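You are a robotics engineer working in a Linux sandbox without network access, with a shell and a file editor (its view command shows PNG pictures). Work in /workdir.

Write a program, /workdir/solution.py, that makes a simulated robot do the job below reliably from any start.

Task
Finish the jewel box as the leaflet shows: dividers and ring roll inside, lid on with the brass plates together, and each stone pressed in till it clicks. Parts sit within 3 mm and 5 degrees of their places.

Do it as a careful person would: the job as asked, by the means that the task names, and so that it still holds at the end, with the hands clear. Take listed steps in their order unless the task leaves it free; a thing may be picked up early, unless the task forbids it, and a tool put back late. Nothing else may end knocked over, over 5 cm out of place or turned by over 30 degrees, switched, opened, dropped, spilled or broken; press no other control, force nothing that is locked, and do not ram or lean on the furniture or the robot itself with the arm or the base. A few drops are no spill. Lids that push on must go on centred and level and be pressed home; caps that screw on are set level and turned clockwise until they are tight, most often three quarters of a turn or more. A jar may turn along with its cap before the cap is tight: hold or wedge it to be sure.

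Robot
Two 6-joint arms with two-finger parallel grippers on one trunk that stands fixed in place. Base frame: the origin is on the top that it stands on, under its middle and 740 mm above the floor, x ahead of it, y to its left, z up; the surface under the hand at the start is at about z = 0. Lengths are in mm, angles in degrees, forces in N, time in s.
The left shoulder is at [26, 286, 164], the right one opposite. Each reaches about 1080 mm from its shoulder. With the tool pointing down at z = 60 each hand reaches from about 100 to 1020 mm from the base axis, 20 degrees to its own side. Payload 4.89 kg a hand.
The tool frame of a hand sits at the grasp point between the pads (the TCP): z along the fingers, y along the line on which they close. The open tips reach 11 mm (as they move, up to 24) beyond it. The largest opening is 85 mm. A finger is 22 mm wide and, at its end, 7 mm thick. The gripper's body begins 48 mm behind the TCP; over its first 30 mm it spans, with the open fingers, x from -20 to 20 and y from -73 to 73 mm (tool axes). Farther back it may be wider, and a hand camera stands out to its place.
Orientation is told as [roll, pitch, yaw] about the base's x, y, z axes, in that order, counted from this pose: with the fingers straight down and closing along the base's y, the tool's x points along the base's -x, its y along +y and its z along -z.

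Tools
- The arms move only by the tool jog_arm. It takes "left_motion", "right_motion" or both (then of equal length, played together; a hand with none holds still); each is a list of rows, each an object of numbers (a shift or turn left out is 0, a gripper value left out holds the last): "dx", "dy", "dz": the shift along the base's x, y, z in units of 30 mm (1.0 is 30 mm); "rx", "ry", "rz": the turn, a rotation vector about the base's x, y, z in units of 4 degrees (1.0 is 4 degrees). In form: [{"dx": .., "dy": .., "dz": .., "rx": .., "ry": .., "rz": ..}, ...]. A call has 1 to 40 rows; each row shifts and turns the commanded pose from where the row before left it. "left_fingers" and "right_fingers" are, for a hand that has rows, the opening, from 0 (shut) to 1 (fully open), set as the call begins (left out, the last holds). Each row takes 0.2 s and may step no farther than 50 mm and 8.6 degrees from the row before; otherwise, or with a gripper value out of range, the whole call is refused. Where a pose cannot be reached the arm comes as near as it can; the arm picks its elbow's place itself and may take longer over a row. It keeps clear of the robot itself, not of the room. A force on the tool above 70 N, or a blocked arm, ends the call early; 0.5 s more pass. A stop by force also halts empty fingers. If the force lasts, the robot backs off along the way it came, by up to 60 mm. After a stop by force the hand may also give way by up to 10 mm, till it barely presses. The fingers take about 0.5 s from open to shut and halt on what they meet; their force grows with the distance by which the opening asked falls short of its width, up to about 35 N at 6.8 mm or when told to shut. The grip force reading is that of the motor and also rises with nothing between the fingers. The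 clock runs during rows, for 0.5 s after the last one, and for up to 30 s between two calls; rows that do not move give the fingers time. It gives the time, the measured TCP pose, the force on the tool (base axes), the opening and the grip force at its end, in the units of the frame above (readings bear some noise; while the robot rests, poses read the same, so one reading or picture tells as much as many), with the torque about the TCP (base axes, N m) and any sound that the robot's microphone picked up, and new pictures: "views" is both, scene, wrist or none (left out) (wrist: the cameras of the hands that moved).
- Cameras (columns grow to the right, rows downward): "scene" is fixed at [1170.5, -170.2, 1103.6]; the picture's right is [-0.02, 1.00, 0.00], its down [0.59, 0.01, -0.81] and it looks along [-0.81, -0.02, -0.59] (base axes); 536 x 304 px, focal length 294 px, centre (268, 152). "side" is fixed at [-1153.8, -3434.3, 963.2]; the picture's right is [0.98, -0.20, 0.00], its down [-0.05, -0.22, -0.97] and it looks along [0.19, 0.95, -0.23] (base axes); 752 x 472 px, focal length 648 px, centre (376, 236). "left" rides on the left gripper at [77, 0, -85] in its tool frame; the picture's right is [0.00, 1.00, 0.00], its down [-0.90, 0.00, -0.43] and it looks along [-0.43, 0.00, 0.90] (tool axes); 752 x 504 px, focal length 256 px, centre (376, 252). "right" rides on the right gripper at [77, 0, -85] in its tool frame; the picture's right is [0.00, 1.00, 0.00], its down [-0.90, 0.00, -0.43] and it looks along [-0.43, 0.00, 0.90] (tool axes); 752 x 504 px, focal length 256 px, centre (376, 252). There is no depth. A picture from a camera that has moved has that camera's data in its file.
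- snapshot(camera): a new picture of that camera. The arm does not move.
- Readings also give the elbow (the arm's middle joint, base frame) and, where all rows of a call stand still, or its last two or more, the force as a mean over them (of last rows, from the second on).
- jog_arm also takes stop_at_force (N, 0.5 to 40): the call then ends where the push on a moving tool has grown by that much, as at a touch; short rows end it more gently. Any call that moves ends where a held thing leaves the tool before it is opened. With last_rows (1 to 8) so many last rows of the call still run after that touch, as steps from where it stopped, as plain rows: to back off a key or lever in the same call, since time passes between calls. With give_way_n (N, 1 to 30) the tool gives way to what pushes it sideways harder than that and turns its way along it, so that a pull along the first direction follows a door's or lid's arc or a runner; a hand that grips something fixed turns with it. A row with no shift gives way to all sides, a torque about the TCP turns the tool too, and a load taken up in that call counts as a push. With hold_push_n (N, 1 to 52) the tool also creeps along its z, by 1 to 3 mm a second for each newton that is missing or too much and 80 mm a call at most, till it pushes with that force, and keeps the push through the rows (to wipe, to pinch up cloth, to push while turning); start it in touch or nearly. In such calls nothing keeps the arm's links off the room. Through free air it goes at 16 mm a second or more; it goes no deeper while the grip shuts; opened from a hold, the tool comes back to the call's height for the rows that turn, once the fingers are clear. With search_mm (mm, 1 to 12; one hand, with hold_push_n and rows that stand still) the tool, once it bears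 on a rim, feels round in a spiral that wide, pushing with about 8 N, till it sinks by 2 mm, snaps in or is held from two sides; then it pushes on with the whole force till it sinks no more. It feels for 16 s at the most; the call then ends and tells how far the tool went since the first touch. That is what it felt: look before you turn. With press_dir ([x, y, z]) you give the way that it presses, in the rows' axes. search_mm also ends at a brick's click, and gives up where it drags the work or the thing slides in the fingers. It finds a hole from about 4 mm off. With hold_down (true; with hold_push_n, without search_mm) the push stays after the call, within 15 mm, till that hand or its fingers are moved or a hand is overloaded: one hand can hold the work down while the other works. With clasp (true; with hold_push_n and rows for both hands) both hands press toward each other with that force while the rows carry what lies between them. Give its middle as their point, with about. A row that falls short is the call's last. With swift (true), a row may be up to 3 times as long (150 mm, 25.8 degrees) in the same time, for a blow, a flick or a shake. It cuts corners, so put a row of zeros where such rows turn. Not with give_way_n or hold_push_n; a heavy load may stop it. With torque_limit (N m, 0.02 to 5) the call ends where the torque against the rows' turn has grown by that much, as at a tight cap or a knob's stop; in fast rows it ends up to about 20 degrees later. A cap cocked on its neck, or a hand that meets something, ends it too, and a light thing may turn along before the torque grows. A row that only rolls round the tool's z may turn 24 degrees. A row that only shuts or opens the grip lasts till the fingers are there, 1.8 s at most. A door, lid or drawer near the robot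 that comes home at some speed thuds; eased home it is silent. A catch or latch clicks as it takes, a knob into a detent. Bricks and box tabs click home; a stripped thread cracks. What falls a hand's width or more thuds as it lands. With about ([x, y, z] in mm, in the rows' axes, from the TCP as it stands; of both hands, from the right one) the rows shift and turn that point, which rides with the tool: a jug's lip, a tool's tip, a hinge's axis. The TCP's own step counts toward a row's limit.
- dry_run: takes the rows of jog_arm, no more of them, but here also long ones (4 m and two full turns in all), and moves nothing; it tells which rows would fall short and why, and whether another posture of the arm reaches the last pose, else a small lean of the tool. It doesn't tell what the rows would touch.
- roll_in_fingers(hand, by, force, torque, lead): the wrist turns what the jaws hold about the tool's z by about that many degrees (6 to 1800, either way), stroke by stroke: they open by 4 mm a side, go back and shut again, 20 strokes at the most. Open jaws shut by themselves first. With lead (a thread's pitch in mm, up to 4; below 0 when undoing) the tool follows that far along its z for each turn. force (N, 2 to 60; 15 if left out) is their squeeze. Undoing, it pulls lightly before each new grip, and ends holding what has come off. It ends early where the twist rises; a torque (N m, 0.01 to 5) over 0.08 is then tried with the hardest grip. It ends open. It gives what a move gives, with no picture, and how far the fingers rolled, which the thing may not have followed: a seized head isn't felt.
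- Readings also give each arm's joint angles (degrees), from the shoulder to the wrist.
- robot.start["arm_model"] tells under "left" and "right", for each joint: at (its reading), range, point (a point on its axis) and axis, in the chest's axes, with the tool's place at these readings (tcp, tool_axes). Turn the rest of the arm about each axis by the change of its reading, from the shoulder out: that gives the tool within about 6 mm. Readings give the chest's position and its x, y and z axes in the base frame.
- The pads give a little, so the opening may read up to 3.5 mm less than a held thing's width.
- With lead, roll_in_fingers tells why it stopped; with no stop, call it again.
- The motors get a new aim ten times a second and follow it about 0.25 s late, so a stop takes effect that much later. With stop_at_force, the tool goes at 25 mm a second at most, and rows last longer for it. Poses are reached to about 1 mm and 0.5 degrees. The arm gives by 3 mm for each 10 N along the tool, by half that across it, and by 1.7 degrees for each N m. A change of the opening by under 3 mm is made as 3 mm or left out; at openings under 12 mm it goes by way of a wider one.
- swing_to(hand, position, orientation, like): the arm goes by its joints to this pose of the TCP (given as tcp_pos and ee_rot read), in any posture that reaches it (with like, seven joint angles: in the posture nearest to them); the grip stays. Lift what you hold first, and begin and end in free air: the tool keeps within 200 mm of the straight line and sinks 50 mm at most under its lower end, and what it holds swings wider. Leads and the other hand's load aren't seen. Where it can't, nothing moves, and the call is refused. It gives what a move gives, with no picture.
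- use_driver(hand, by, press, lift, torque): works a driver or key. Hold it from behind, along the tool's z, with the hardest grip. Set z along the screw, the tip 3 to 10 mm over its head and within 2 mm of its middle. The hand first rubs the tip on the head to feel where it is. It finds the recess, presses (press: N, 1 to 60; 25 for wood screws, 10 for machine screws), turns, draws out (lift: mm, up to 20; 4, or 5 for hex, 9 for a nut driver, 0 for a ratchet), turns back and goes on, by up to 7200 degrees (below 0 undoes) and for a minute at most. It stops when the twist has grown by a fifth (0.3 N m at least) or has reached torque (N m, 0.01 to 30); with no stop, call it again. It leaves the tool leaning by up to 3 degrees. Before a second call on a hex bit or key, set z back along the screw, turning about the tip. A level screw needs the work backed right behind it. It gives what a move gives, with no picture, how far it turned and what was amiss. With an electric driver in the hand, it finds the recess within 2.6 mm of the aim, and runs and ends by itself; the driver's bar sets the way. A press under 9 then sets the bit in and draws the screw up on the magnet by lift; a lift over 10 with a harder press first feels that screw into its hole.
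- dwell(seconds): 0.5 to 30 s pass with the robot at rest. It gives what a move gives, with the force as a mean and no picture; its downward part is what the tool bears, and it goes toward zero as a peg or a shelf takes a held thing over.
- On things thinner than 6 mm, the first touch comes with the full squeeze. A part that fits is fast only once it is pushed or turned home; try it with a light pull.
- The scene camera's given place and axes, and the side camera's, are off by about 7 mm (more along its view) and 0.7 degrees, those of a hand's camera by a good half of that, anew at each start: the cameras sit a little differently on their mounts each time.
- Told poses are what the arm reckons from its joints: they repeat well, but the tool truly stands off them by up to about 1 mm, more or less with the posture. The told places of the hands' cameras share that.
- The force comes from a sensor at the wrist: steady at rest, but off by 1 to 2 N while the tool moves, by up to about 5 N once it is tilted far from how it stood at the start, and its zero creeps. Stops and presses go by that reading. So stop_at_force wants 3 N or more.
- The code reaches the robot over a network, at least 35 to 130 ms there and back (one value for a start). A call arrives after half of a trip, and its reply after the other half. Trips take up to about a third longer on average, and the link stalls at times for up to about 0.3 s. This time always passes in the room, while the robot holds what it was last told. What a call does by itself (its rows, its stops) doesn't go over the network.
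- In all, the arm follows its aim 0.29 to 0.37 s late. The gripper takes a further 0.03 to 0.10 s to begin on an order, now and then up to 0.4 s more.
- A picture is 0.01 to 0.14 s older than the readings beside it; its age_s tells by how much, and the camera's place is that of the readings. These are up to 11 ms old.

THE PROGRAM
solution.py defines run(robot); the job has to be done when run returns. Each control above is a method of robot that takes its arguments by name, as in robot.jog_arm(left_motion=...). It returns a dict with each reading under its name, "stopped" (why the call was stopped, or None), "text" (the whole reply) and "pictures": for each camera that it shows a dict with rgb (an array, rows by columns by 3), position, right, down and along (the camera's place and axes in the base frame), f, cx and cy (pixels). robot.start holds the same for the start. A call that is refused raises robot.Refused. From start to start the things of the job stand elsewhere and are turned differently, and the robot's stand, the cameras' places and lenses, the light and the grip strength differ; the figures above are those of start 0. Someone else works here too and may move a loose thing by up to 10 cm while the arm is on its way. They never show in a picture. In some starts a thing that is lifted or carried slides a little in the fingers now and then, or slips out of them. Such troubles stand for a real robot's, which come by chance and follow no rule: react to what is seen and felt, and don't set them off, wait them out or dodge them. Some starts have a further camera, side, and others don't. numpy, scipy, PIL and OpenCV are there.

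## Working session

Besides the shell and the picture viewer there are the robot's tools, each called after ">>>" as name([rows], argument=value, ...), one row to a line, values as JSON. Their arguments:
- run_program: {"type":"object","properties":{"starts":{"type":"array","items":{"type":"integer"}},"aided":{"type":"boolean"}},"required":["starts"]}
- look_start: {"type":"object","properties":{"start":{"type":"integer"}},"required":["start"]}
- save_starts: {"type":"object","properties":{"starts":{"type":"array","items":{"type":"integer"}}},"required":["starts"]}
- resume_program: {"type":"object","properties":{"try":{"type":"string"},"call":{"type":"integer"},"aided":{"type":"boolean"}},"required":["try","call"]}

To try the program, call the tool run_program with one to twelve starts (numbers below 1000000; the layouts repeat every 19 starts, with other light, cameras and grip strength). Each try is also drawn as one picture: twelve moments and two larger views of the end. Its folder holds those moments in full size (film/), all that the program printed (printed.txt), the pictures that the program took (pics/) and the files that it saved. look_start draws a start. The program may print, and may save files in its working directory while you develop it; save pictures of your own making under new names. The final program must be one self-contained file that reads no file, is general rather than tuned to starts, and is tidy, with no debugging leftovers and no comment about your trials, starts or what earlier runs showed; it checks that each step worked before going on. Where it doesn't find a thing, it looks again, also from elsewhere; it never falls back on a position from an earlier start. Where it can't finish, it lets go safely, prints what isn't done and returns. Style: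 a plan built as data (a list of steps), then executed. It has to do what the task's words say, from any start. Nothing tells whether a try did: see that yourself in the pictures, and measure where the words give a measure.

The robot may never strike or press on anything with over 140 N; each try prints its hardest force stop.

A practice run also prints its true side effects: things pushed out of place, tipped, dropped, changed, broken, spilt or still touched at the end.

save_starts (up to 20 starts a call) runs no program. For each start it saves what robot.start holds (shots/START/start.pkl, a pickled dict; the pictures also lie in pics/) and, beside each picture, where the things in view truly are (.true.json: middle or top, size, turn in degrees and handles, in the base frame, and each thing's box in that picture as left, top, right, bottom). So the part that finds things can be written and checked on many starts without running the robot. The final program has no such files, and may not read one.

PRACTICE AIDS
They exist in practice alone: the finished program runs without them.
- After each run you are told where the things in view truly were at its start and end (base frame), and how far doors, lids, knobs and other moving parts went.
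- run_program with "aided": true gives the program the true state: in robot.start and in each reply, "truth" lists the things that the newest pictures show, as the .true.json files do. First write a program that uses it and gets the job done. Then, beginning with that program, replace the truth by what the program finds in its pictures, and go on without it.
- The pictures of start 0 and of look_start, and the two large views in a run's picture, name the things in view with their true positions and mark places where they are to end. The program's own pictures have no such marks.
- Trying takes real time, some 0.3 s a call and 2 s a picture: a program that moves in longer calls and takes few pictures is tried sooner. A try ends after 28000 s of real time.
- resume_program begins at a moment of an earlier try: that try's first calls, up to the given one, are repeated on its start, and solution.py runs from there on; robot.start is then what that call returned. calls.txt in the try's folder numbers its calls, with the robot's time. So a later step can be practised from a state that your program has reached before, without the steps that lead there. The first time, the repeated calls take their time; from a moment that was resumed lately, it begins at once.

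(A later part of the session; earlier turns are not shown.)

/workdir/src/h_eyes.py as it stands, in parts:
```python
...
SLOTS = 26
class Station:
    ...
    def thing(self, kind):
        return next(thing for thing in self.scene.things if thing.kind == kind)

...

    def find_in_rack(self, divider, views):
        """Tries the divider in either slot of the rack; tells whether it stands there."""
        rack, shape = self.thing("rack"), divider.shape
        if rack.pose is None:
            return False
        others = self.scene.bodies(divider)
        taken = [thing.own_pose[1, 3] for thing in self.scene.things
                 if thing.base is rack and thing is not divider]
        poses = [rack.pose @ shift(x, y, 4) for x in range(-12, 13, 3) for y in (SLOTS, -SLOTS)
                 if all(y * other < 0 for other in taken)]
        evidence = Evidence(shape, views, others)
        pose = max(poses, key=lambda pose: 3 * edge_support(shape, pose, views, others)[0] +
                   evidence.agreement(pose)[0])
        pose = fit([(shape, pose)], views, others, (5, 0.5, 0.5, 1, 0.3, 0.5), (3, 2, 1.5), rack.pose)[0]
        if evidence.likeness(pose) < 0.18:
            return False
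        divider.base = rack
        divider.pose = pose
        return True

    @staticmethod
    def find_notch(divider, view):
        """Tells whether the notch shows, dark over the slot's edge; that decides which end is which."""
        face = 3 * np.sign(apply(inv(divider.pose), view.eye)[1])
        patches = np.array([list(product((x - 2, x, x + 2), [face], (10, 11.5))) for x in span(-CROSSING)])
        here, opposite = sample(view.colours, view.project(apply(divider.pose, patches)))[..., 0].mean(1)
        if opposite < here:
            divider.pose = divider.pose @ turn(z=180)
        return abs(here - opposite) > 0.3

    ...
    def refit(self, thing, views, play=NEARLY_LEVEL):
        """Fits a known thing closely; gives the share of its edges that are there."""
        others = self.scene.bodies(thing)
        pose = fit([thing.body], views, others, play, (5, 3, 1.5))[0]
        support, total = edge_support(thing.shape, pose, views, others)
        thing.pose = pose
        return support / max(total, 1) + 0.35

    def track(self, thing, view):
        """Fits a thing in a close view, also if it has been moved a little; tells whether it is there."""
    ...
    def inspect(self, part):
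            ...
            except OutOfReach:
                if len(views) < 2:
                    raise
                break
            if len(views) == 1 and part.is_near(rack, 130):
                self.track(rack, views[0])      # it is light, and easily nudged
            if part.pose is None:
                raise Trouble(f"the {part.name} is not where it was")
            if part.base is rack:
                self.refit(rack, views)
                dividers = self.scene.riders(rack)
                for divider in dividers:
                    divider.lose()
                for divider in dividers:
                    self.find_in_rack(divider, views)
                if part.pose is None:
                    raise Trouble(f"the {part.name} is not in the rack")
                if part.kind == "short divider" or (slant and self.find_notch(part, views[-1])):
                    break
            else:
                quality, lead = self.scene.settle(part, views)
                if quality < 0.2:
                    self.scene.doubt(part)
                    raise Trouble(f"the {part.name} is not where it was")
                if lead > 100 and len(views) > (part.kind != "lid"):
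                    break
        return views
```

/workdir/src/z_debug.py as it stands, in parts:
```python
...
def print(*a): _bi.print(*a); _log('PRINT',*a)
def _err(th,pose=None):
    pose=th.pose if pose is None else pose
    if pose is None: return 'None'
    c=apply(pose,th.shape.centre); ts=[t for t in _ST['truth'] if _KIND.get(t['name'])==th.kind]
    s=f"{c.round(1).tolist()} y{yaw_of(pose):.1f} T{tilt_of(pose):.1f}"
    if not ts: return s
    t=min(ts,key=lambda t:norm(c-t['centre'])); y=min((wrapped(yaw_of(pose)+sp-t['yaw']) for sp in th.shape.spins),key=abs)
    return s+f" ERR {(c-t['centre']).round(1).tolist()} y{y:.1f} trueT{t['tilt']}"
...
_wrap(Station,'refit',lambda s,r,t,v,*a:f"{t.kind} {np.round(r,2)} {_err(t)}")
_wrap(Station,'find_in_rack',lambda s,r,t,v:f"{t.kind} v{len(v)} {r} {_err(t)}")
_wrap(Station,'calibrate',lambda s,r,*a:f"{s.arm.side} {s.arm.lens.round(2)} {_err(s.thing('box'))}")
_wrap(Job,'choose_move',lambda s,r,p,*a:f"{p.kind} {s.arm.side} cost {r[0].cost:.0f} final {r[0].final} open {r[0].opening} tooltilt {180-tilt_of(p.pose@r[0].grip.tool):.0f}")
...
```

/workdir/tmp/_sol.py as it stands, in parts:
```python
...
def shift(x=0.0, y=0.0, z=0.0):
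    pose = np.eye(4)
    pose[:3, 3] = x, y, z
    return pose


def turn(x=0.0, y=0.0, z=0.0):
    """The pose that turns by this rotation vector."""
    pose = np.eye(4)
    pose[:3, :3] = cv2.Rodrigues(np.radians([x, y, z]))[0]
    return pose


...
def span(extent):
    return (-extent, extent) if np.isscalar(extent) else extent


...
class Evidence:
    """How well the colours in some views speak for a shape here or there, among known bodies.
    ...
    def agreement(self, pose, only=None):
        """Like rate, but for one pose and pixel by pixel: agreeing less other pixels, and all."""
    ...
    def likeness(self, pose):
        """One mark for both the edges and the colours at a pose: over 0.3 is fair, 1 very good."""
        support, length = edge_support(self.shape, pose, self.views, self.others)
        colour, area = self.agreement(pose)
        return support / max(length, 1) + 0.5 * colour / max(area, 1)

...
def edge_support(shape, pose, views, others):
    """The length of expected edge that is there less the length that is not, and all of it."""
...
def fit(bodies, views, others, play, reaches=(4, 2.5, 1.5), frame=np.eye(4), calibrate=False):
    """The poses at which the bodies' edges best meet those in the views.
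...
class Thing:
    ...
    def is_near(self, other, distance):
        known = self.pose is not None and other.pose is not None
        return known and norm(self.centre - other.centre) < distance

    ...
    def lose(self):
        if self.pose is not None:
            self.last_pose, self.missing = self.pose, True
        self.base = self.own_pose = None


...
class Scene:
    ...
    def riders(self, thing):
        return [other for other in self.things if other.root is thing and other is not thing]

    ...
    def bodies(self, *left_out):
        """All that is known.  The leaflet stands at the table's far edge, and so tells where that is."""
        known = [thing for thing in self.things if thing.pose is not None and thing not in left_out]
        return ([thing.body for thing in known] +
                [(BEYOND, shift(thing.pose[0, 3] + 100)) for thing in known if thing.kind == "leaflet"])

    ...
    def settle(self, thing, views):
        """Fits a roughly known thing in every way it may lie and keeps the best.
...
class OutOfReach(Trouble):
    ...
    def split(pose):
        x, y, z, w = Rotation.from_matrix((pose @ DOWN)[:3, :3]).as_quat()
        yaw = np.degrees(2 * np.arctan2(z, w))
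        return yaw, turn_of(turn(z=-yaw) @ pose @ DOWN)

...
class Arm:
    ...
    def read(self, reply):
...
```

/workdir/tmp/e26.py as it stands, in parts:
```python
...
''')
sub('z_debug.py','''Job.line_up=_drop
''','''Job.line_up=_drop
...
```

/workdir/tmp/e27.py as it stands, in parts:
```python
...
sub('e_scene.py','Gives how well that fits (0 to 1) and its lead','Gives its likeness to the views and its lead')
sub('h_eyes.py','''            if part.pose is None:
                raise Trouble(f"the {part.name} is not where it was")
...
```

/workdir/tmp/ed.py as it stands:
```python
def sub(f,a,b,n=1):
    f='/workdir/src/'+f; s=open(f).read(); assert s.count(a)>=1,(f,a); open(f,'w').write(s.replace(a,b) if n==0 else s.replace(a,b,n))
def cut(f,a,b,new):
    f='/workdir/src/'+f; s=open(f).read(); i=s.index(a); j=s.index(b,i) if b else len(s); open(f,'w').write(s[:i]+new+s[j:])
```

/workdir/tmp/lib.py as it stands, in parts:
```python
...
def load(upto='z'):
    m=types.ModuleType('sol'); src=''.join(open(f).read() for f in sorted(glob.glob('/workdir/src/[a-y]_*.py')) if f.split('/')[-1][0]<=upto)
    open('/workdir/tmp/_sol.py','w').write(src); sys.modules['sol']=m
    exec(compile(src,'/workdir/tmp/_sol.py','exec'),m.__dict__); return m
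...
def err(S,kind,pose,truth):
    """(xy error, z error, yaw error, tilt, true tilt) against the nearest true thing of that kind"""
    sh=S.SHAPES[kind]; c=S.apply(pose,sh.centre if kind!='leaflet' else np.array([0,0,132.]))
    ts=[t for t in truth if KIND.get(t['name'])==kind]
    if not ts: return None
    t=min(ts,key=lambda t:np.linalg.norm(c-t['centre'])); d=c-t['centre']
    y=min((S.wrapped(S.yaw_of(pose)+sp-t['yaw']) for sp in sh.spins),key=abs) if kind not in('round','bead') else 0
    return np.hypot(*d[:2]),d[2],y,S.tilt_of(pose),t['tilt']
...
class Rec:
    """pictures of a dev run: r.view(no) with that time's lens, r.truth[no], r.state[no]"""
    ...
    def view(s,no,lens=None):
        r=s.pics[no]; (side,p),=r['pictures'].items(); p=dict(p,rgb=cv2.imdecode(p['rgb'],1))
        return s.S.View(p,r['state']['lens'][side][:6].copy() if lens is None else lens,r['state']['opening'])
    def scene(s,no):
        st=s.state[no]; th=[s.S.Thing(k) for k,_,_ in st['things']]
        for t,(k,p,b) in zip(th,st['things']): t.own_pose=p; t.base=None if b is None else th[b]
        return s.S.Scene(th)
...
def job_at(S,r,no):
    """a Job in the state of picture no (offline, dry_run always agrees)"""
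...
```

```bash
cd /workdir/tmp; cat > e28.py <<'EOF'
from ed import *
cut('h_eyes.py','    def find_in_rack(','    @staticmethod\n    def find_notch','''    def find_in_rack(self, divider, views, least=0.18):
        """Tries the divider in either slot of the rack; tells whether it stands there."""
        rack, shape = self.thing("rack"), divider.shape
        if rack.pose is None:
            return False
        others = self.scene.bodies(divider)
        taken = [thing.own_pose[1, 3] for thing in self.scene.riders(rack)]
        evidence = Evidence(shape, views, others)

        def likeliest(poses):
            return max(poses, key=lambda pose: 3 * edge_support(shape, pose, views, others)[0] +
                       evidence.agreement(pose)[0])

        pose = likeliest(rack.pose @ shift(x, y, 4) for x in range(-12, 13, 3) for y in span(SLOTS)
                         if all(y * other < 0 for other in taken))
        pose = likeliest(pose @ shift(z=4) @ turn(x=lean) @ shift(z=-4) for lean in (0, 6, -6, 12, -12))
        pose = fit([(shape, pose)], views, others, (5, 0.5, 0.5, 1, 0.3, 0.5), (3, 2, 1.5), rack.pose)[0]
        if evidence.likeness(pose) < least:
            return False
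        divider.base = rack
        divider.pose = pose
        return True

    def stands_in_rack(self, part, views):
        """Finds the rack's dividers anew in close views; tells whether this part is one of them."""
        rack, rough = self.thing("rack"), part.pose
        if not (part.kind.endswith("divider") and part.is_near(rack, 60)):
            return False
        self.refit(rack, views)
        dividers = [thing for thing in self.scene.things if thing.base is rack or thing is part]
        for divider in dividers:
            divider.lose()
        for divider in dividers:
            self.find_in_rack(divider, views, 0.5 if divider is part else 0.18)
        if part.pose is None:
            part.pose = rough
        return part.base is rack

''')
cut('h_eyes.py','            if part.base is rack:\n                self.refit','                if part.kind == "short','''            if self.stands_in_rack(part, views):
''')
sub('h_eyes.py','''                quality, lead = self.scene.settle(part, views)
                if quality < 0.2:''','''                likeness, lead = self.scene.settle(part, views)
                if likeness < 0.15:''')
sub('z_debug.py',"lambda s,r,t,v:f\"{t.kind} v{len(v)} {r} {_err(t)}\")\n_wrap(Station,'calibrate'","lambda s,r,t,v,*a:f\"{t.kind} v{len(v)} {r} {_err(t)}\")\n_wrap(Station,'calibrate'")
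EOF
python e28.py; sed -n '/def inspect/,$p' ../src/h_eyes.py; cat > t_stand.py <<'EOF'
"""stands_in_rack on every recorded close view of a divider near the rack"""
from lib import *
import os,re
S=load()
for d in sorted(glob.glob('/workdir/runs/02[678]_start*'))[int(sys.argv[1])::2]:
    name=os.path.basename(d)
    if not os.path.exists(d+'/rec.pkl'): continue
    log=open(d+'/log.txt').read(); r=Rec(S,(int(name[:3]),int(name.split('start')[1]))); out=[]; done=set()
    for m in re.finditer(r' p(\d+) t\d+\] (settle|find_in_rack) (\w+ divider) v([12])',log):
        no,kind,nv=int(m[1]),m[3],int(m[4])
        if no<9 or (no,kind) in done or len(done)>14 or (no==9 and kind[0]=='l'): continue
        j=job_at(S,r,no); vs=[r.view(n) for n in range(no-nv+1,no+1)]; p=j.thing(kind); rack=j.thing('rack')
        if not p.is_near(rack,60): continue
        done.add((no,kind)); j.track(rack,vs[0]); L=[]; f=S.Evidence.likeness
        def spy(s,pose): v=f(s,pose); s.shape is p.shape and L.append(v); return v
        if p.pose is None: out.append(f'p{no}:racklost'); continue
        S.Evidence.likeness=spy; ok=j.stands_in_rack(p,vs); S.Evidence.likeness=f
        if ok and nv==2 and kind[0]=='l': j.find_notch(p,vs[-1])
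        e=err(S,kind,p.pose,r.truth[no])
        if e is None: continue
        out.append(f"p{no}{kind[0]}:{L[0]:.2f}"+(f"in({e[0]:.0f},z{e[1]:.0f},T{e[3]:.0f}/{e[4]}{'F'*int(abs(e[2])>90 and nv==2)})" if ok else f"out(T{e[4]})"))
    print(name[1:],*out,flush=True)
EOF
export OMP_NUM_THREADS=1; (timeout 560 python t_stand.py 0 > o1.txt & timeout 560 python t_stand.py 1 > o2.txt; wait); sort o1.txt o2.txt
```

```text
    def inspect(self, part):
        """Looks at a part closely, from as many sides as it takes to tell how it lies."""
        rack, views = self.thing("rack"), []
        for slant in (0, 48, 48, 48):
            broadside = part.base is rack or (part.kind.endswith("divider") and len(views) < 2)
            try:
                views.append(self.look_at(part, slant, views, yaw_of(part.pose) + 90 if broadside else None))
            except OutOfReach:
                if len(views) < 2:
                    raise
                break
            if len(views) == 1 and part.is_near(rack, 130):
                self.track(rack, views[0])      # it is light, and easily nudged
            if part.pose is None:
                raise Trouble(f"the {part.name} is not where it was")
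            if self.stands_in_rack(part, views):
                if part.kind == "short divider" or (slant and self.find_notch(part, views[-1])):
                    break
            else:
                likeness, lead = self.scene.settle(part, views)
                if likeness < 0.15:
                    self.scene.doubt(part)
                    raise Trouble(f"the {part.name} is not where it was")
                if lead > 100 and len(views) > (part.kind != "lid"):
                    break
        return views
26_start300 p9s:0.91in(2,z-1,T0/0) p13l:1.00in(0,z-0,T0/0) p14l:0.80in(1,z-0,T1/0)
26_start302 p9s:0.58in(1,z-1,T6/0) p13l:1.02in(0,z-0,T0/0) p14l:0.79in(0,z-0,T0/0)
26_start303 p9s:0.62in(1,z-1,T5/0) p13l:0.95in(0,z-0,T0/0) p14l:0.77in(0,z-0,T0/0)
26_start304 p9s:0.93in(1,z-1,T0/0) p13l:0.97in(0,z-0,T0/0) p14l:0.82in(0,z-0,T0/0)
26_start305 p9s:0.95in(0,z-1,T0/0) p13l:0.97in(0,z-0,T0/0) p14l:0.72in(1,z-0,T0/0)
26_start306 p9s:0.68in(0,z-1,T5/0) p16l:1.00in(1,z-0,T0/0) p17l:0.76in(1,z-0,T0/0)
26_start307 p9s:0.93in(1,z-1,T0/0) p13l:0.97in(0,z-0,T0/0) p14l:0.76in(0,z-0,T0/0)
26_start308 p9s:0.58in(1,z-1,T5/0) p13l:0.93in(0,z-0,T0/0) p14l:0.70in(0,z-0,T0/0)
26_start309 p9s:1.01in(1,z-1,T0/0) p13l:1.03in(1,z-0,T0/0) p14l:0.78in(1,z-0,T0/0)
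27_start310 p9s:0.99in(1,z-0,T0/0) p13l:1.01in(1,z-0,T0/0) p14l:0.80in(1,z-1,T0/0)
27_start311 p9s:1.01in(0,z-0,T1/0) p13l:1.00in(1,z-0,T0/0) p14l:0.75in(0,z-1,T0/0)
27_start312 p9s:0.87in(1,z-1,T0/0) p13l:0.79in(0,z-0,T0/0) p14l:0.64in(0,z-0,T0/0)
27_start313 p9s:0.91in(0,z-1,T0/0) p13l:0.84in(1,z-0,T0/0) p14l:0.66in(1,z0,T0/0)
27_start314 p9s:0.58in(1,z-1,T5/0) p13l:0.99in(1,z-0,T0/0) p14l:0.80in(1,z-1,T0/0) p23l:-0.12out(T90) p24l:-0.32out(T90) p37l:-0.25out(T90) p38l:-0.29out(T90) p46l:-0.19out(T90) p47l:-0.29out(T90) p55l:-0.19out(T90) p56l:-0.27out(T90) p66l:-0.22out(T90) p67l:-0.26out(T90) p75l:-0.22out(T90) p76l:-0.29out(T90)
27_start320 p9s:0.99in(1,z-1,T0/0) p13l:1.02in(0,z-0,T0/0) p14l:0.78in(0,z-0,T0/0)
28_start314 p9s:0.62in(1,z-1,T6/0) p17l:0.99in(0,z-0,T0/0) p18l:0.78in(1,z-0,T0/0) p21l:-0.27out(T0) p22l:-0.22out(T0)
28_start315 p9s:0.97in(1,z-0,T0/0) p12s:-0.03out(T0) p13s:-0.10out(T0) p17l:0.99in(0,z-0,T0/0) p18l:0.79in(0,z-1,T0/0) p21l:-0.32out(T0) p22l:-0.27out(T0)
28_start316 p9s:0.99in(1,z-1,T0/0) p12s:1.01in(1,z-1,T0/0) p13s:0.53in(1,z-0,T0/0) p15s:0.93in(3,z-0,T0/0) p16s:0.50in(1,z-0,T0/0) p18s:0.99in(1,z-1,T0/0) p19s:0.53in(1,z-0,T0/0) p21s:1.00in(2,z-1,T0/0) p22s:0.52in(1,z-0,T0/0) p24s:0.93in(3,z-1,T0/0) p25s:0.43out(T0) p27s:0.94in(3,z-1,T0/0) p28s:0.51in(1,z-0,T0/0) p30s:0.94in(3,z-1,T0/0) p31s:0.41out(T0)
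28_start317 p9s:0.97in(1,z-1,T0/0) p28l:-0.06out(T11) p57l:0.68in(0,z-1,T12/11) p71l:0.69in(1,z-1,T11/11) p73l:0.64in(0,z-1,T12/11) p74l:0.56in(0,z1,T11/11) p77l:0.68in(0,z-1,T12/11) p78l:0.59in(0,z0,T11/11) p83l:-0.09out(T90) p84l:-0.10out(T90)
28_start321 p9s:0.70in(2,z-1,T5/0) p12s:0.80in(1,z-1,T0/0) p15s:0.98in(1,z-1,T0/0) p16s:0.64in(1,z-0,T0/0) p22l:0.95in(1,z-1,T0/0) p23l:0.70in(1,z-0,T0/0) p26l:0.90in(1,z-0,T0/0) p27l:0.70in(1,z-0,T0/0)Traceback (most recent call last):
  File "/workdir/tmp/t_stand.py", line 21, in <module>
    out.append(f"p{no}{kind[0]}:{L[0]:.2f}"+(f"in({e[0]:.0f},z{e[1]:.0f},T{e[3]:.0f}/{e[4]}{'F'*int(abs(e[2])>90 and nv==2)})" if ok else f"out(T{e[4]})"))
                                 ~^^^
IndexError: list index out of range
```

```bash
cd /workdir; ls; ls src; wc -l src/*; cat build.sh; cat src/z_debug.py
```

```text
build.sh
pics
runs
shots
solution.py
src
start0
tmp
a_geometry.py
b_things.py
c_views.py
d_fit.py
e_scene.py
f_arm.py
g_grips.py
h_eyes.py
i_job.py
z_debug.py
   217 src/a_geometry.py
   109 src/b_things.py
   190 src/c_views.py
   221 src/d_fit.py
   267 src/e_scene.py
   249 src/f_arm.py
   180 src/g_grips.py
   261 src/h_eyes.py
   353 src/i_job.py
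   110 src/z_debug.py
  2157 total
#!/bin/sh
# build.sh [final]
cd /workdir/src
if [ "$1" = final ]; then cat [a-y]_*.py > ../solution.py; else cat [a-z]_*.py > ../solution.py; fi
python -m py_compile ../solution.py && wc -l ../solution.py; rm -rf ../__pycache__


# ======== dev harness (never in the final file)
import pickle as _pk, time as _tm, traceback as _tb, builtins as _bi
_KIND={'jewel box':'box','jewel box lid':'lid','divider rack':'rack','stone board':'board','oval stone':'oval','round stone':'round','square stone':'square','ring roll':'ring roll','short divider':'short divider','long divider':'long divider'}
_PROFILE=False; _LOG=[None]; _REC=[]; _ST={'t':0,'n':0,'pic':0,'truth':[],'job':None}; _SNAP=[]
np.set_printoptions(suppress=True)
def _log(*a): _bi.print(f"[{_ST['n']} p{_ST['pic']} t{_ST['t']:.0f}]",*a,file=_LOG[0],flush=True)
def print(*a): _bi.print(*a); _log('PRINT',*a)
def _err(th,pose=None):
    pose=th.pose if pose is None else pose
    if pose is None: return 'None'
    c=apply(pose,th.shape.centre); ts=[t for t in _ST['truth'] if _KIND.get(t['name'])==th.kind]
    s=f"{c.round(1).tolist()} y{yaw_of(pose):.1f} T{tilt_of(pose):.1f}"
    if not ts: return s
    t=min(ts,key=lambda t:norm(c-t['centre'])); y=min((wrapped(yaw_of(pose)+sp-t['yaw']) for sp in th.shape.spins),key=abs)
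    return s+f" ERR {(c-t['centre']).round(1).tolist()} y{y:.1f} trueT{t['tilt']}"
def _state(job): return dict(things=[(t.kind,None if t.own_pose is None else t.own_pose.copy(),None if t.base is None else job.scene.things.index(t.base)) for t in job.scene.things],lens={a.side:a.lens.copy() for a in job.arms},side=job.arm.side,load=job.scene.things.index(job.arm.load) if job.arm.load else None,hold=job.arm.hold,opening=job.arm.opening)
class _Proxy:
    def __init__(s,r): s._r=r; s.start=r.start; s.Refused=r.Refused
    def __getattr__(s,name):
        def call(**kw):
            try: rep=getattr(s._r,name)(**kw)
            except s.Refused as e:
                _REC.append((name,kw,str(e))); _log('REFUSED',name,e); raise
            _ST['n']+=1; _ST['t']=rep.get('t',_ST['t']); rec=dict(rep)
            if rep.get('pictures'):
                _ST['pic']+=1; _ST['truth']=rep.get('truth',[]); rec['state']=_state(_ST['job']); rec['no']=_ST['pic']
                rec['pictures']={k:dict(p,rgb=cv2.imencode('.png',p['rgb'])[1]) for k,p in rep['pictures'].items()}
            _REC.append((name,kw,rec))
            if name=='jog_arm' and (rep['stopped'] or 'stop_at_force' in kw or 'hold_push_n' in kw or rep.get('heard')):
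                h='left' if 'left_motion' in kw else 'right'
                _log('   jog',{k:v for k,v in kw.items() if 'motion' not in k},rep[h+'_tcp_pos'],'F',rep[h+'_wrist_force'],'w',rep[h+'_width'],(rep['stopped'] or '').replace('the force on the tool changed by as much as was asked; the commanded pose now li','TOUCH|').split('|')[0][:200],rep.get(f'the {h} tool went since the first touch',''),rep.get('heard',''))
            if name=='dry_run' and 'short' in rep['text']: _log('   dry',rep['text'][:170])
            return rep
        return call
def _wrap(cls,name,fmt):
    if not hasattr(cls,name): return
    f=getattr(cls,name)
    def g(s,*a,**k):
        r=f(s,*a,**k); m=fmt(s,r,*a)
        if m: _log(name,m)
        return r
    setattr(cls,name,g)
_wrap(Scene,'find',lambda s,r,t,v,*a:f"{t.kind} v{len(v)} {r} {_err(t)}" if len(v)<3 or not r else None)
_wrap(Scene,'settle',lambda s,r,t,v,*a:f"{t.kind} v{len(v)} {np.round(r,2)} {_err(t)}")
_wrap(Station,'refit',lambda s,r,t,v,*a:f"{t.kind} {np.round(r,2)} {_err(t)}")
_wrap(Station,'find_in_rack',lambda s,r,t,v,*a:f"{t.kind} v{len(v)} {r} {_err(t)}")
_wrap(Station,'calibrate',lambda s,r,*a:f"{s.arm.side} {s.arm.lens.round(2)} {_err(s.thing('box'))}")
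_wrap(Job,'choose_move',lambda s,r,p,*a:f"{p.kind} {s.arm.side} cost {r[0].cost:.0f} final {r[0].final} open {r[0].opening} tooltilt {180-tilt_of(p.pose@r[0].grip.tool):.0f}")
_wrap(Job,'sits',lambda s,r,st,p:f"{p.kind} {r} {np.round(mismatch(p.shape,p.pose,s.seat_of(st)),1) if p.pose is not None and s.thing(st.base).pose is not None else None}")
_wrap(Job,'perform',lambda s,r,st:f"{st.kind} {r} ==========")
_wrap(Job,'set_down',lambda s,r:f"tooltilt {180-tilt_of(s.arm.pose):.0f}")
_wrap(Job,'drag',lambda s,r,p:f'{p.kind}')
_wrap(Job,'click_in',lambda s,r,p:f"{s.arm.clicked}")
_DROP={}
_OVER=0 and {'short divider':15,'long divider':15,'ring roll':15,'lid':25,'oval':15,'round':15,'square':15}; _RNG=[None]; _DONE=set()
_lu=Job.line_up
def _drop(s,step,tool_at):
    p=s.arm.load
    if _OVER and step.kind not in _DONE and step.kind in _OVER:
        _DONE.add(step.kind); g=_RNG[0]=_RNG[0] or np.random.default_rng(int(abs(s.thing('box').pose[0,3]*7+s.thing('box').pose[1,3]))//20)
        goals=[]
        for _ in range(8):
            d=g.normal(size=2)*_OVER[step.kind]; t=tool_at(max(step.entry+18,45)+g.uniform(0,15)); goals.append(placed(turn(z=g.normal()*_OVER[step.kind]*.8)@t,t[:3,3]+[*d,0]))
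        t=s.travel(*goals); _log('SABOTAGE',p.kind,(t-tool_at(0))[:3,3].round(),turn_of(t@inv(tool_at(0))).round())
        s.arm.release(s.arm.opening+30); p.lose(); raise Trouble('dropped on purpose')
    if _DROP.get(step.kind):
        h,tw=_DROP[step.kind].pop(0); sp=free_spots(p,s.arms,s.terrain())[0]
        t=s.travel(*[shift(sp[0],sp[1],h)@turn(z=y)@turn(*tw)@DOWN for y in (0,60,-60,120,-120,180)]); _log('SABOTAGE',p.kind)
        s.arm.release(s.arm.opening+30); p.lose(); raise Trouble('dropped on purpose')
    return _lu(s,step,tool_at)
Job.line_up=_drop
_SLIP={'short divider':.35,'long divider':.35,'ring roll':1,'lid':1,'oval':1,'round':1,'square':1}; _fo=Arm.follow
def _slip(s,path,*a,**k):
    p=s.load
    if p and p.kind in _SLIP and p.kind not in _DONE and len(path)>3:
        _DONE.add(p.kind); b=_ST['job'].thing('box').pose; g=_RNG[0]=_RNG[0] or np.random.default_rng(int(abs(b[0,3]*7+b[1,3]))//20+_ST['n'])
        rows=rows_of(paced(np.array(path),26,6)); k=int(g.uniform(0,_SLIP[p.kind])*len(rows)); s.jog(rows[:k]); _log('SABOTAGE',p.kind,p.centre.round(),k,len(rows))
        s.load=None; s.jog(rows[k:k+3]+[{'dx':0.0}],s.opening+12); p.lose(); raise Trouble('dropped on purpose')
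    return _fo(s,path,*a,**k)
Arm.follow=_slip
def _hold(s,r,v,*a):
    p=s.arm.load
    return f"{p.kind} {'SLID' if r else ''} w{s.arm.opening} held: {_err(p,v.tool@s.arm.hold)}"
_wrap(Job,'has_slid',_hold)
_init=Job.__init__
def _i(s,*a): _ST['job']=s; _init(s,*a)
Job.__init__=_i
_RESUME=None
def _resumed(robot):
    R=_RESUME; robot.start=dict(robot.start,arm_model=R['arm_model']); job=Job(robot); th=job.scene.things
    for t,(k,p,b) in zip(th,R['things']): t.own_pose=None if p is None else np.array(p); t.base=None if b is None else th[b]
    for a in job.arms: a.lens[:]=R['lens'][a.side]; a.calibrated=bool(a.lens.any()); a.parked=a.side!=R['side']
    job.arm=next(a for a in job.arms if not a.parked); lid=job.thing('lid')
    if job.thing('box').base is lid: lid.level=LID_FOOT; job.seated.append(lid)
    job.seated+=[t for t in th if t.base is not None and t.base.kind in('box','lid') and t.kind!='box']
    for t in th:
        if t.kind==PLAN[R['step']].kind and t.pose is not None: t.taken_from.append(t.pose)
    print([job.perform(step) for step in PLAN[R['step']:R['upto']]]); job.withdraw()
_run=_resumed if _RESUME else run
def run(robot):
    _LOG[0]=open('log.txt','w'); t0=_tm.process_time(); t1=_tm.time()
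    import cProfile,pstats; pr=cProfile.Profile(_tm.process_time)
    try: pr.runcall(_run,_Proxy(robot)) if _PROFILE else _run(_Proxy(robot))
    except BaseException:
        _log(_tb.format_exc()); _bi.print(_tb.format_exc()[-500:])
    if _PROFILE: pstats.Stats(pr,stream=open('prof.txt','w')).sort_stats('cumtime').print_stats(60)
    _log('END cpu',round(_tm.process_time()-t0),'wall',round(_tm.time()-t1),'MB',__import__('resource').getrusage(0).ru_maxrss//1024)
    _pk.dump(({k:v for k,v in robot.start.items() if k!='pictures'},_REC),open('rec.pkl','wb'))
```

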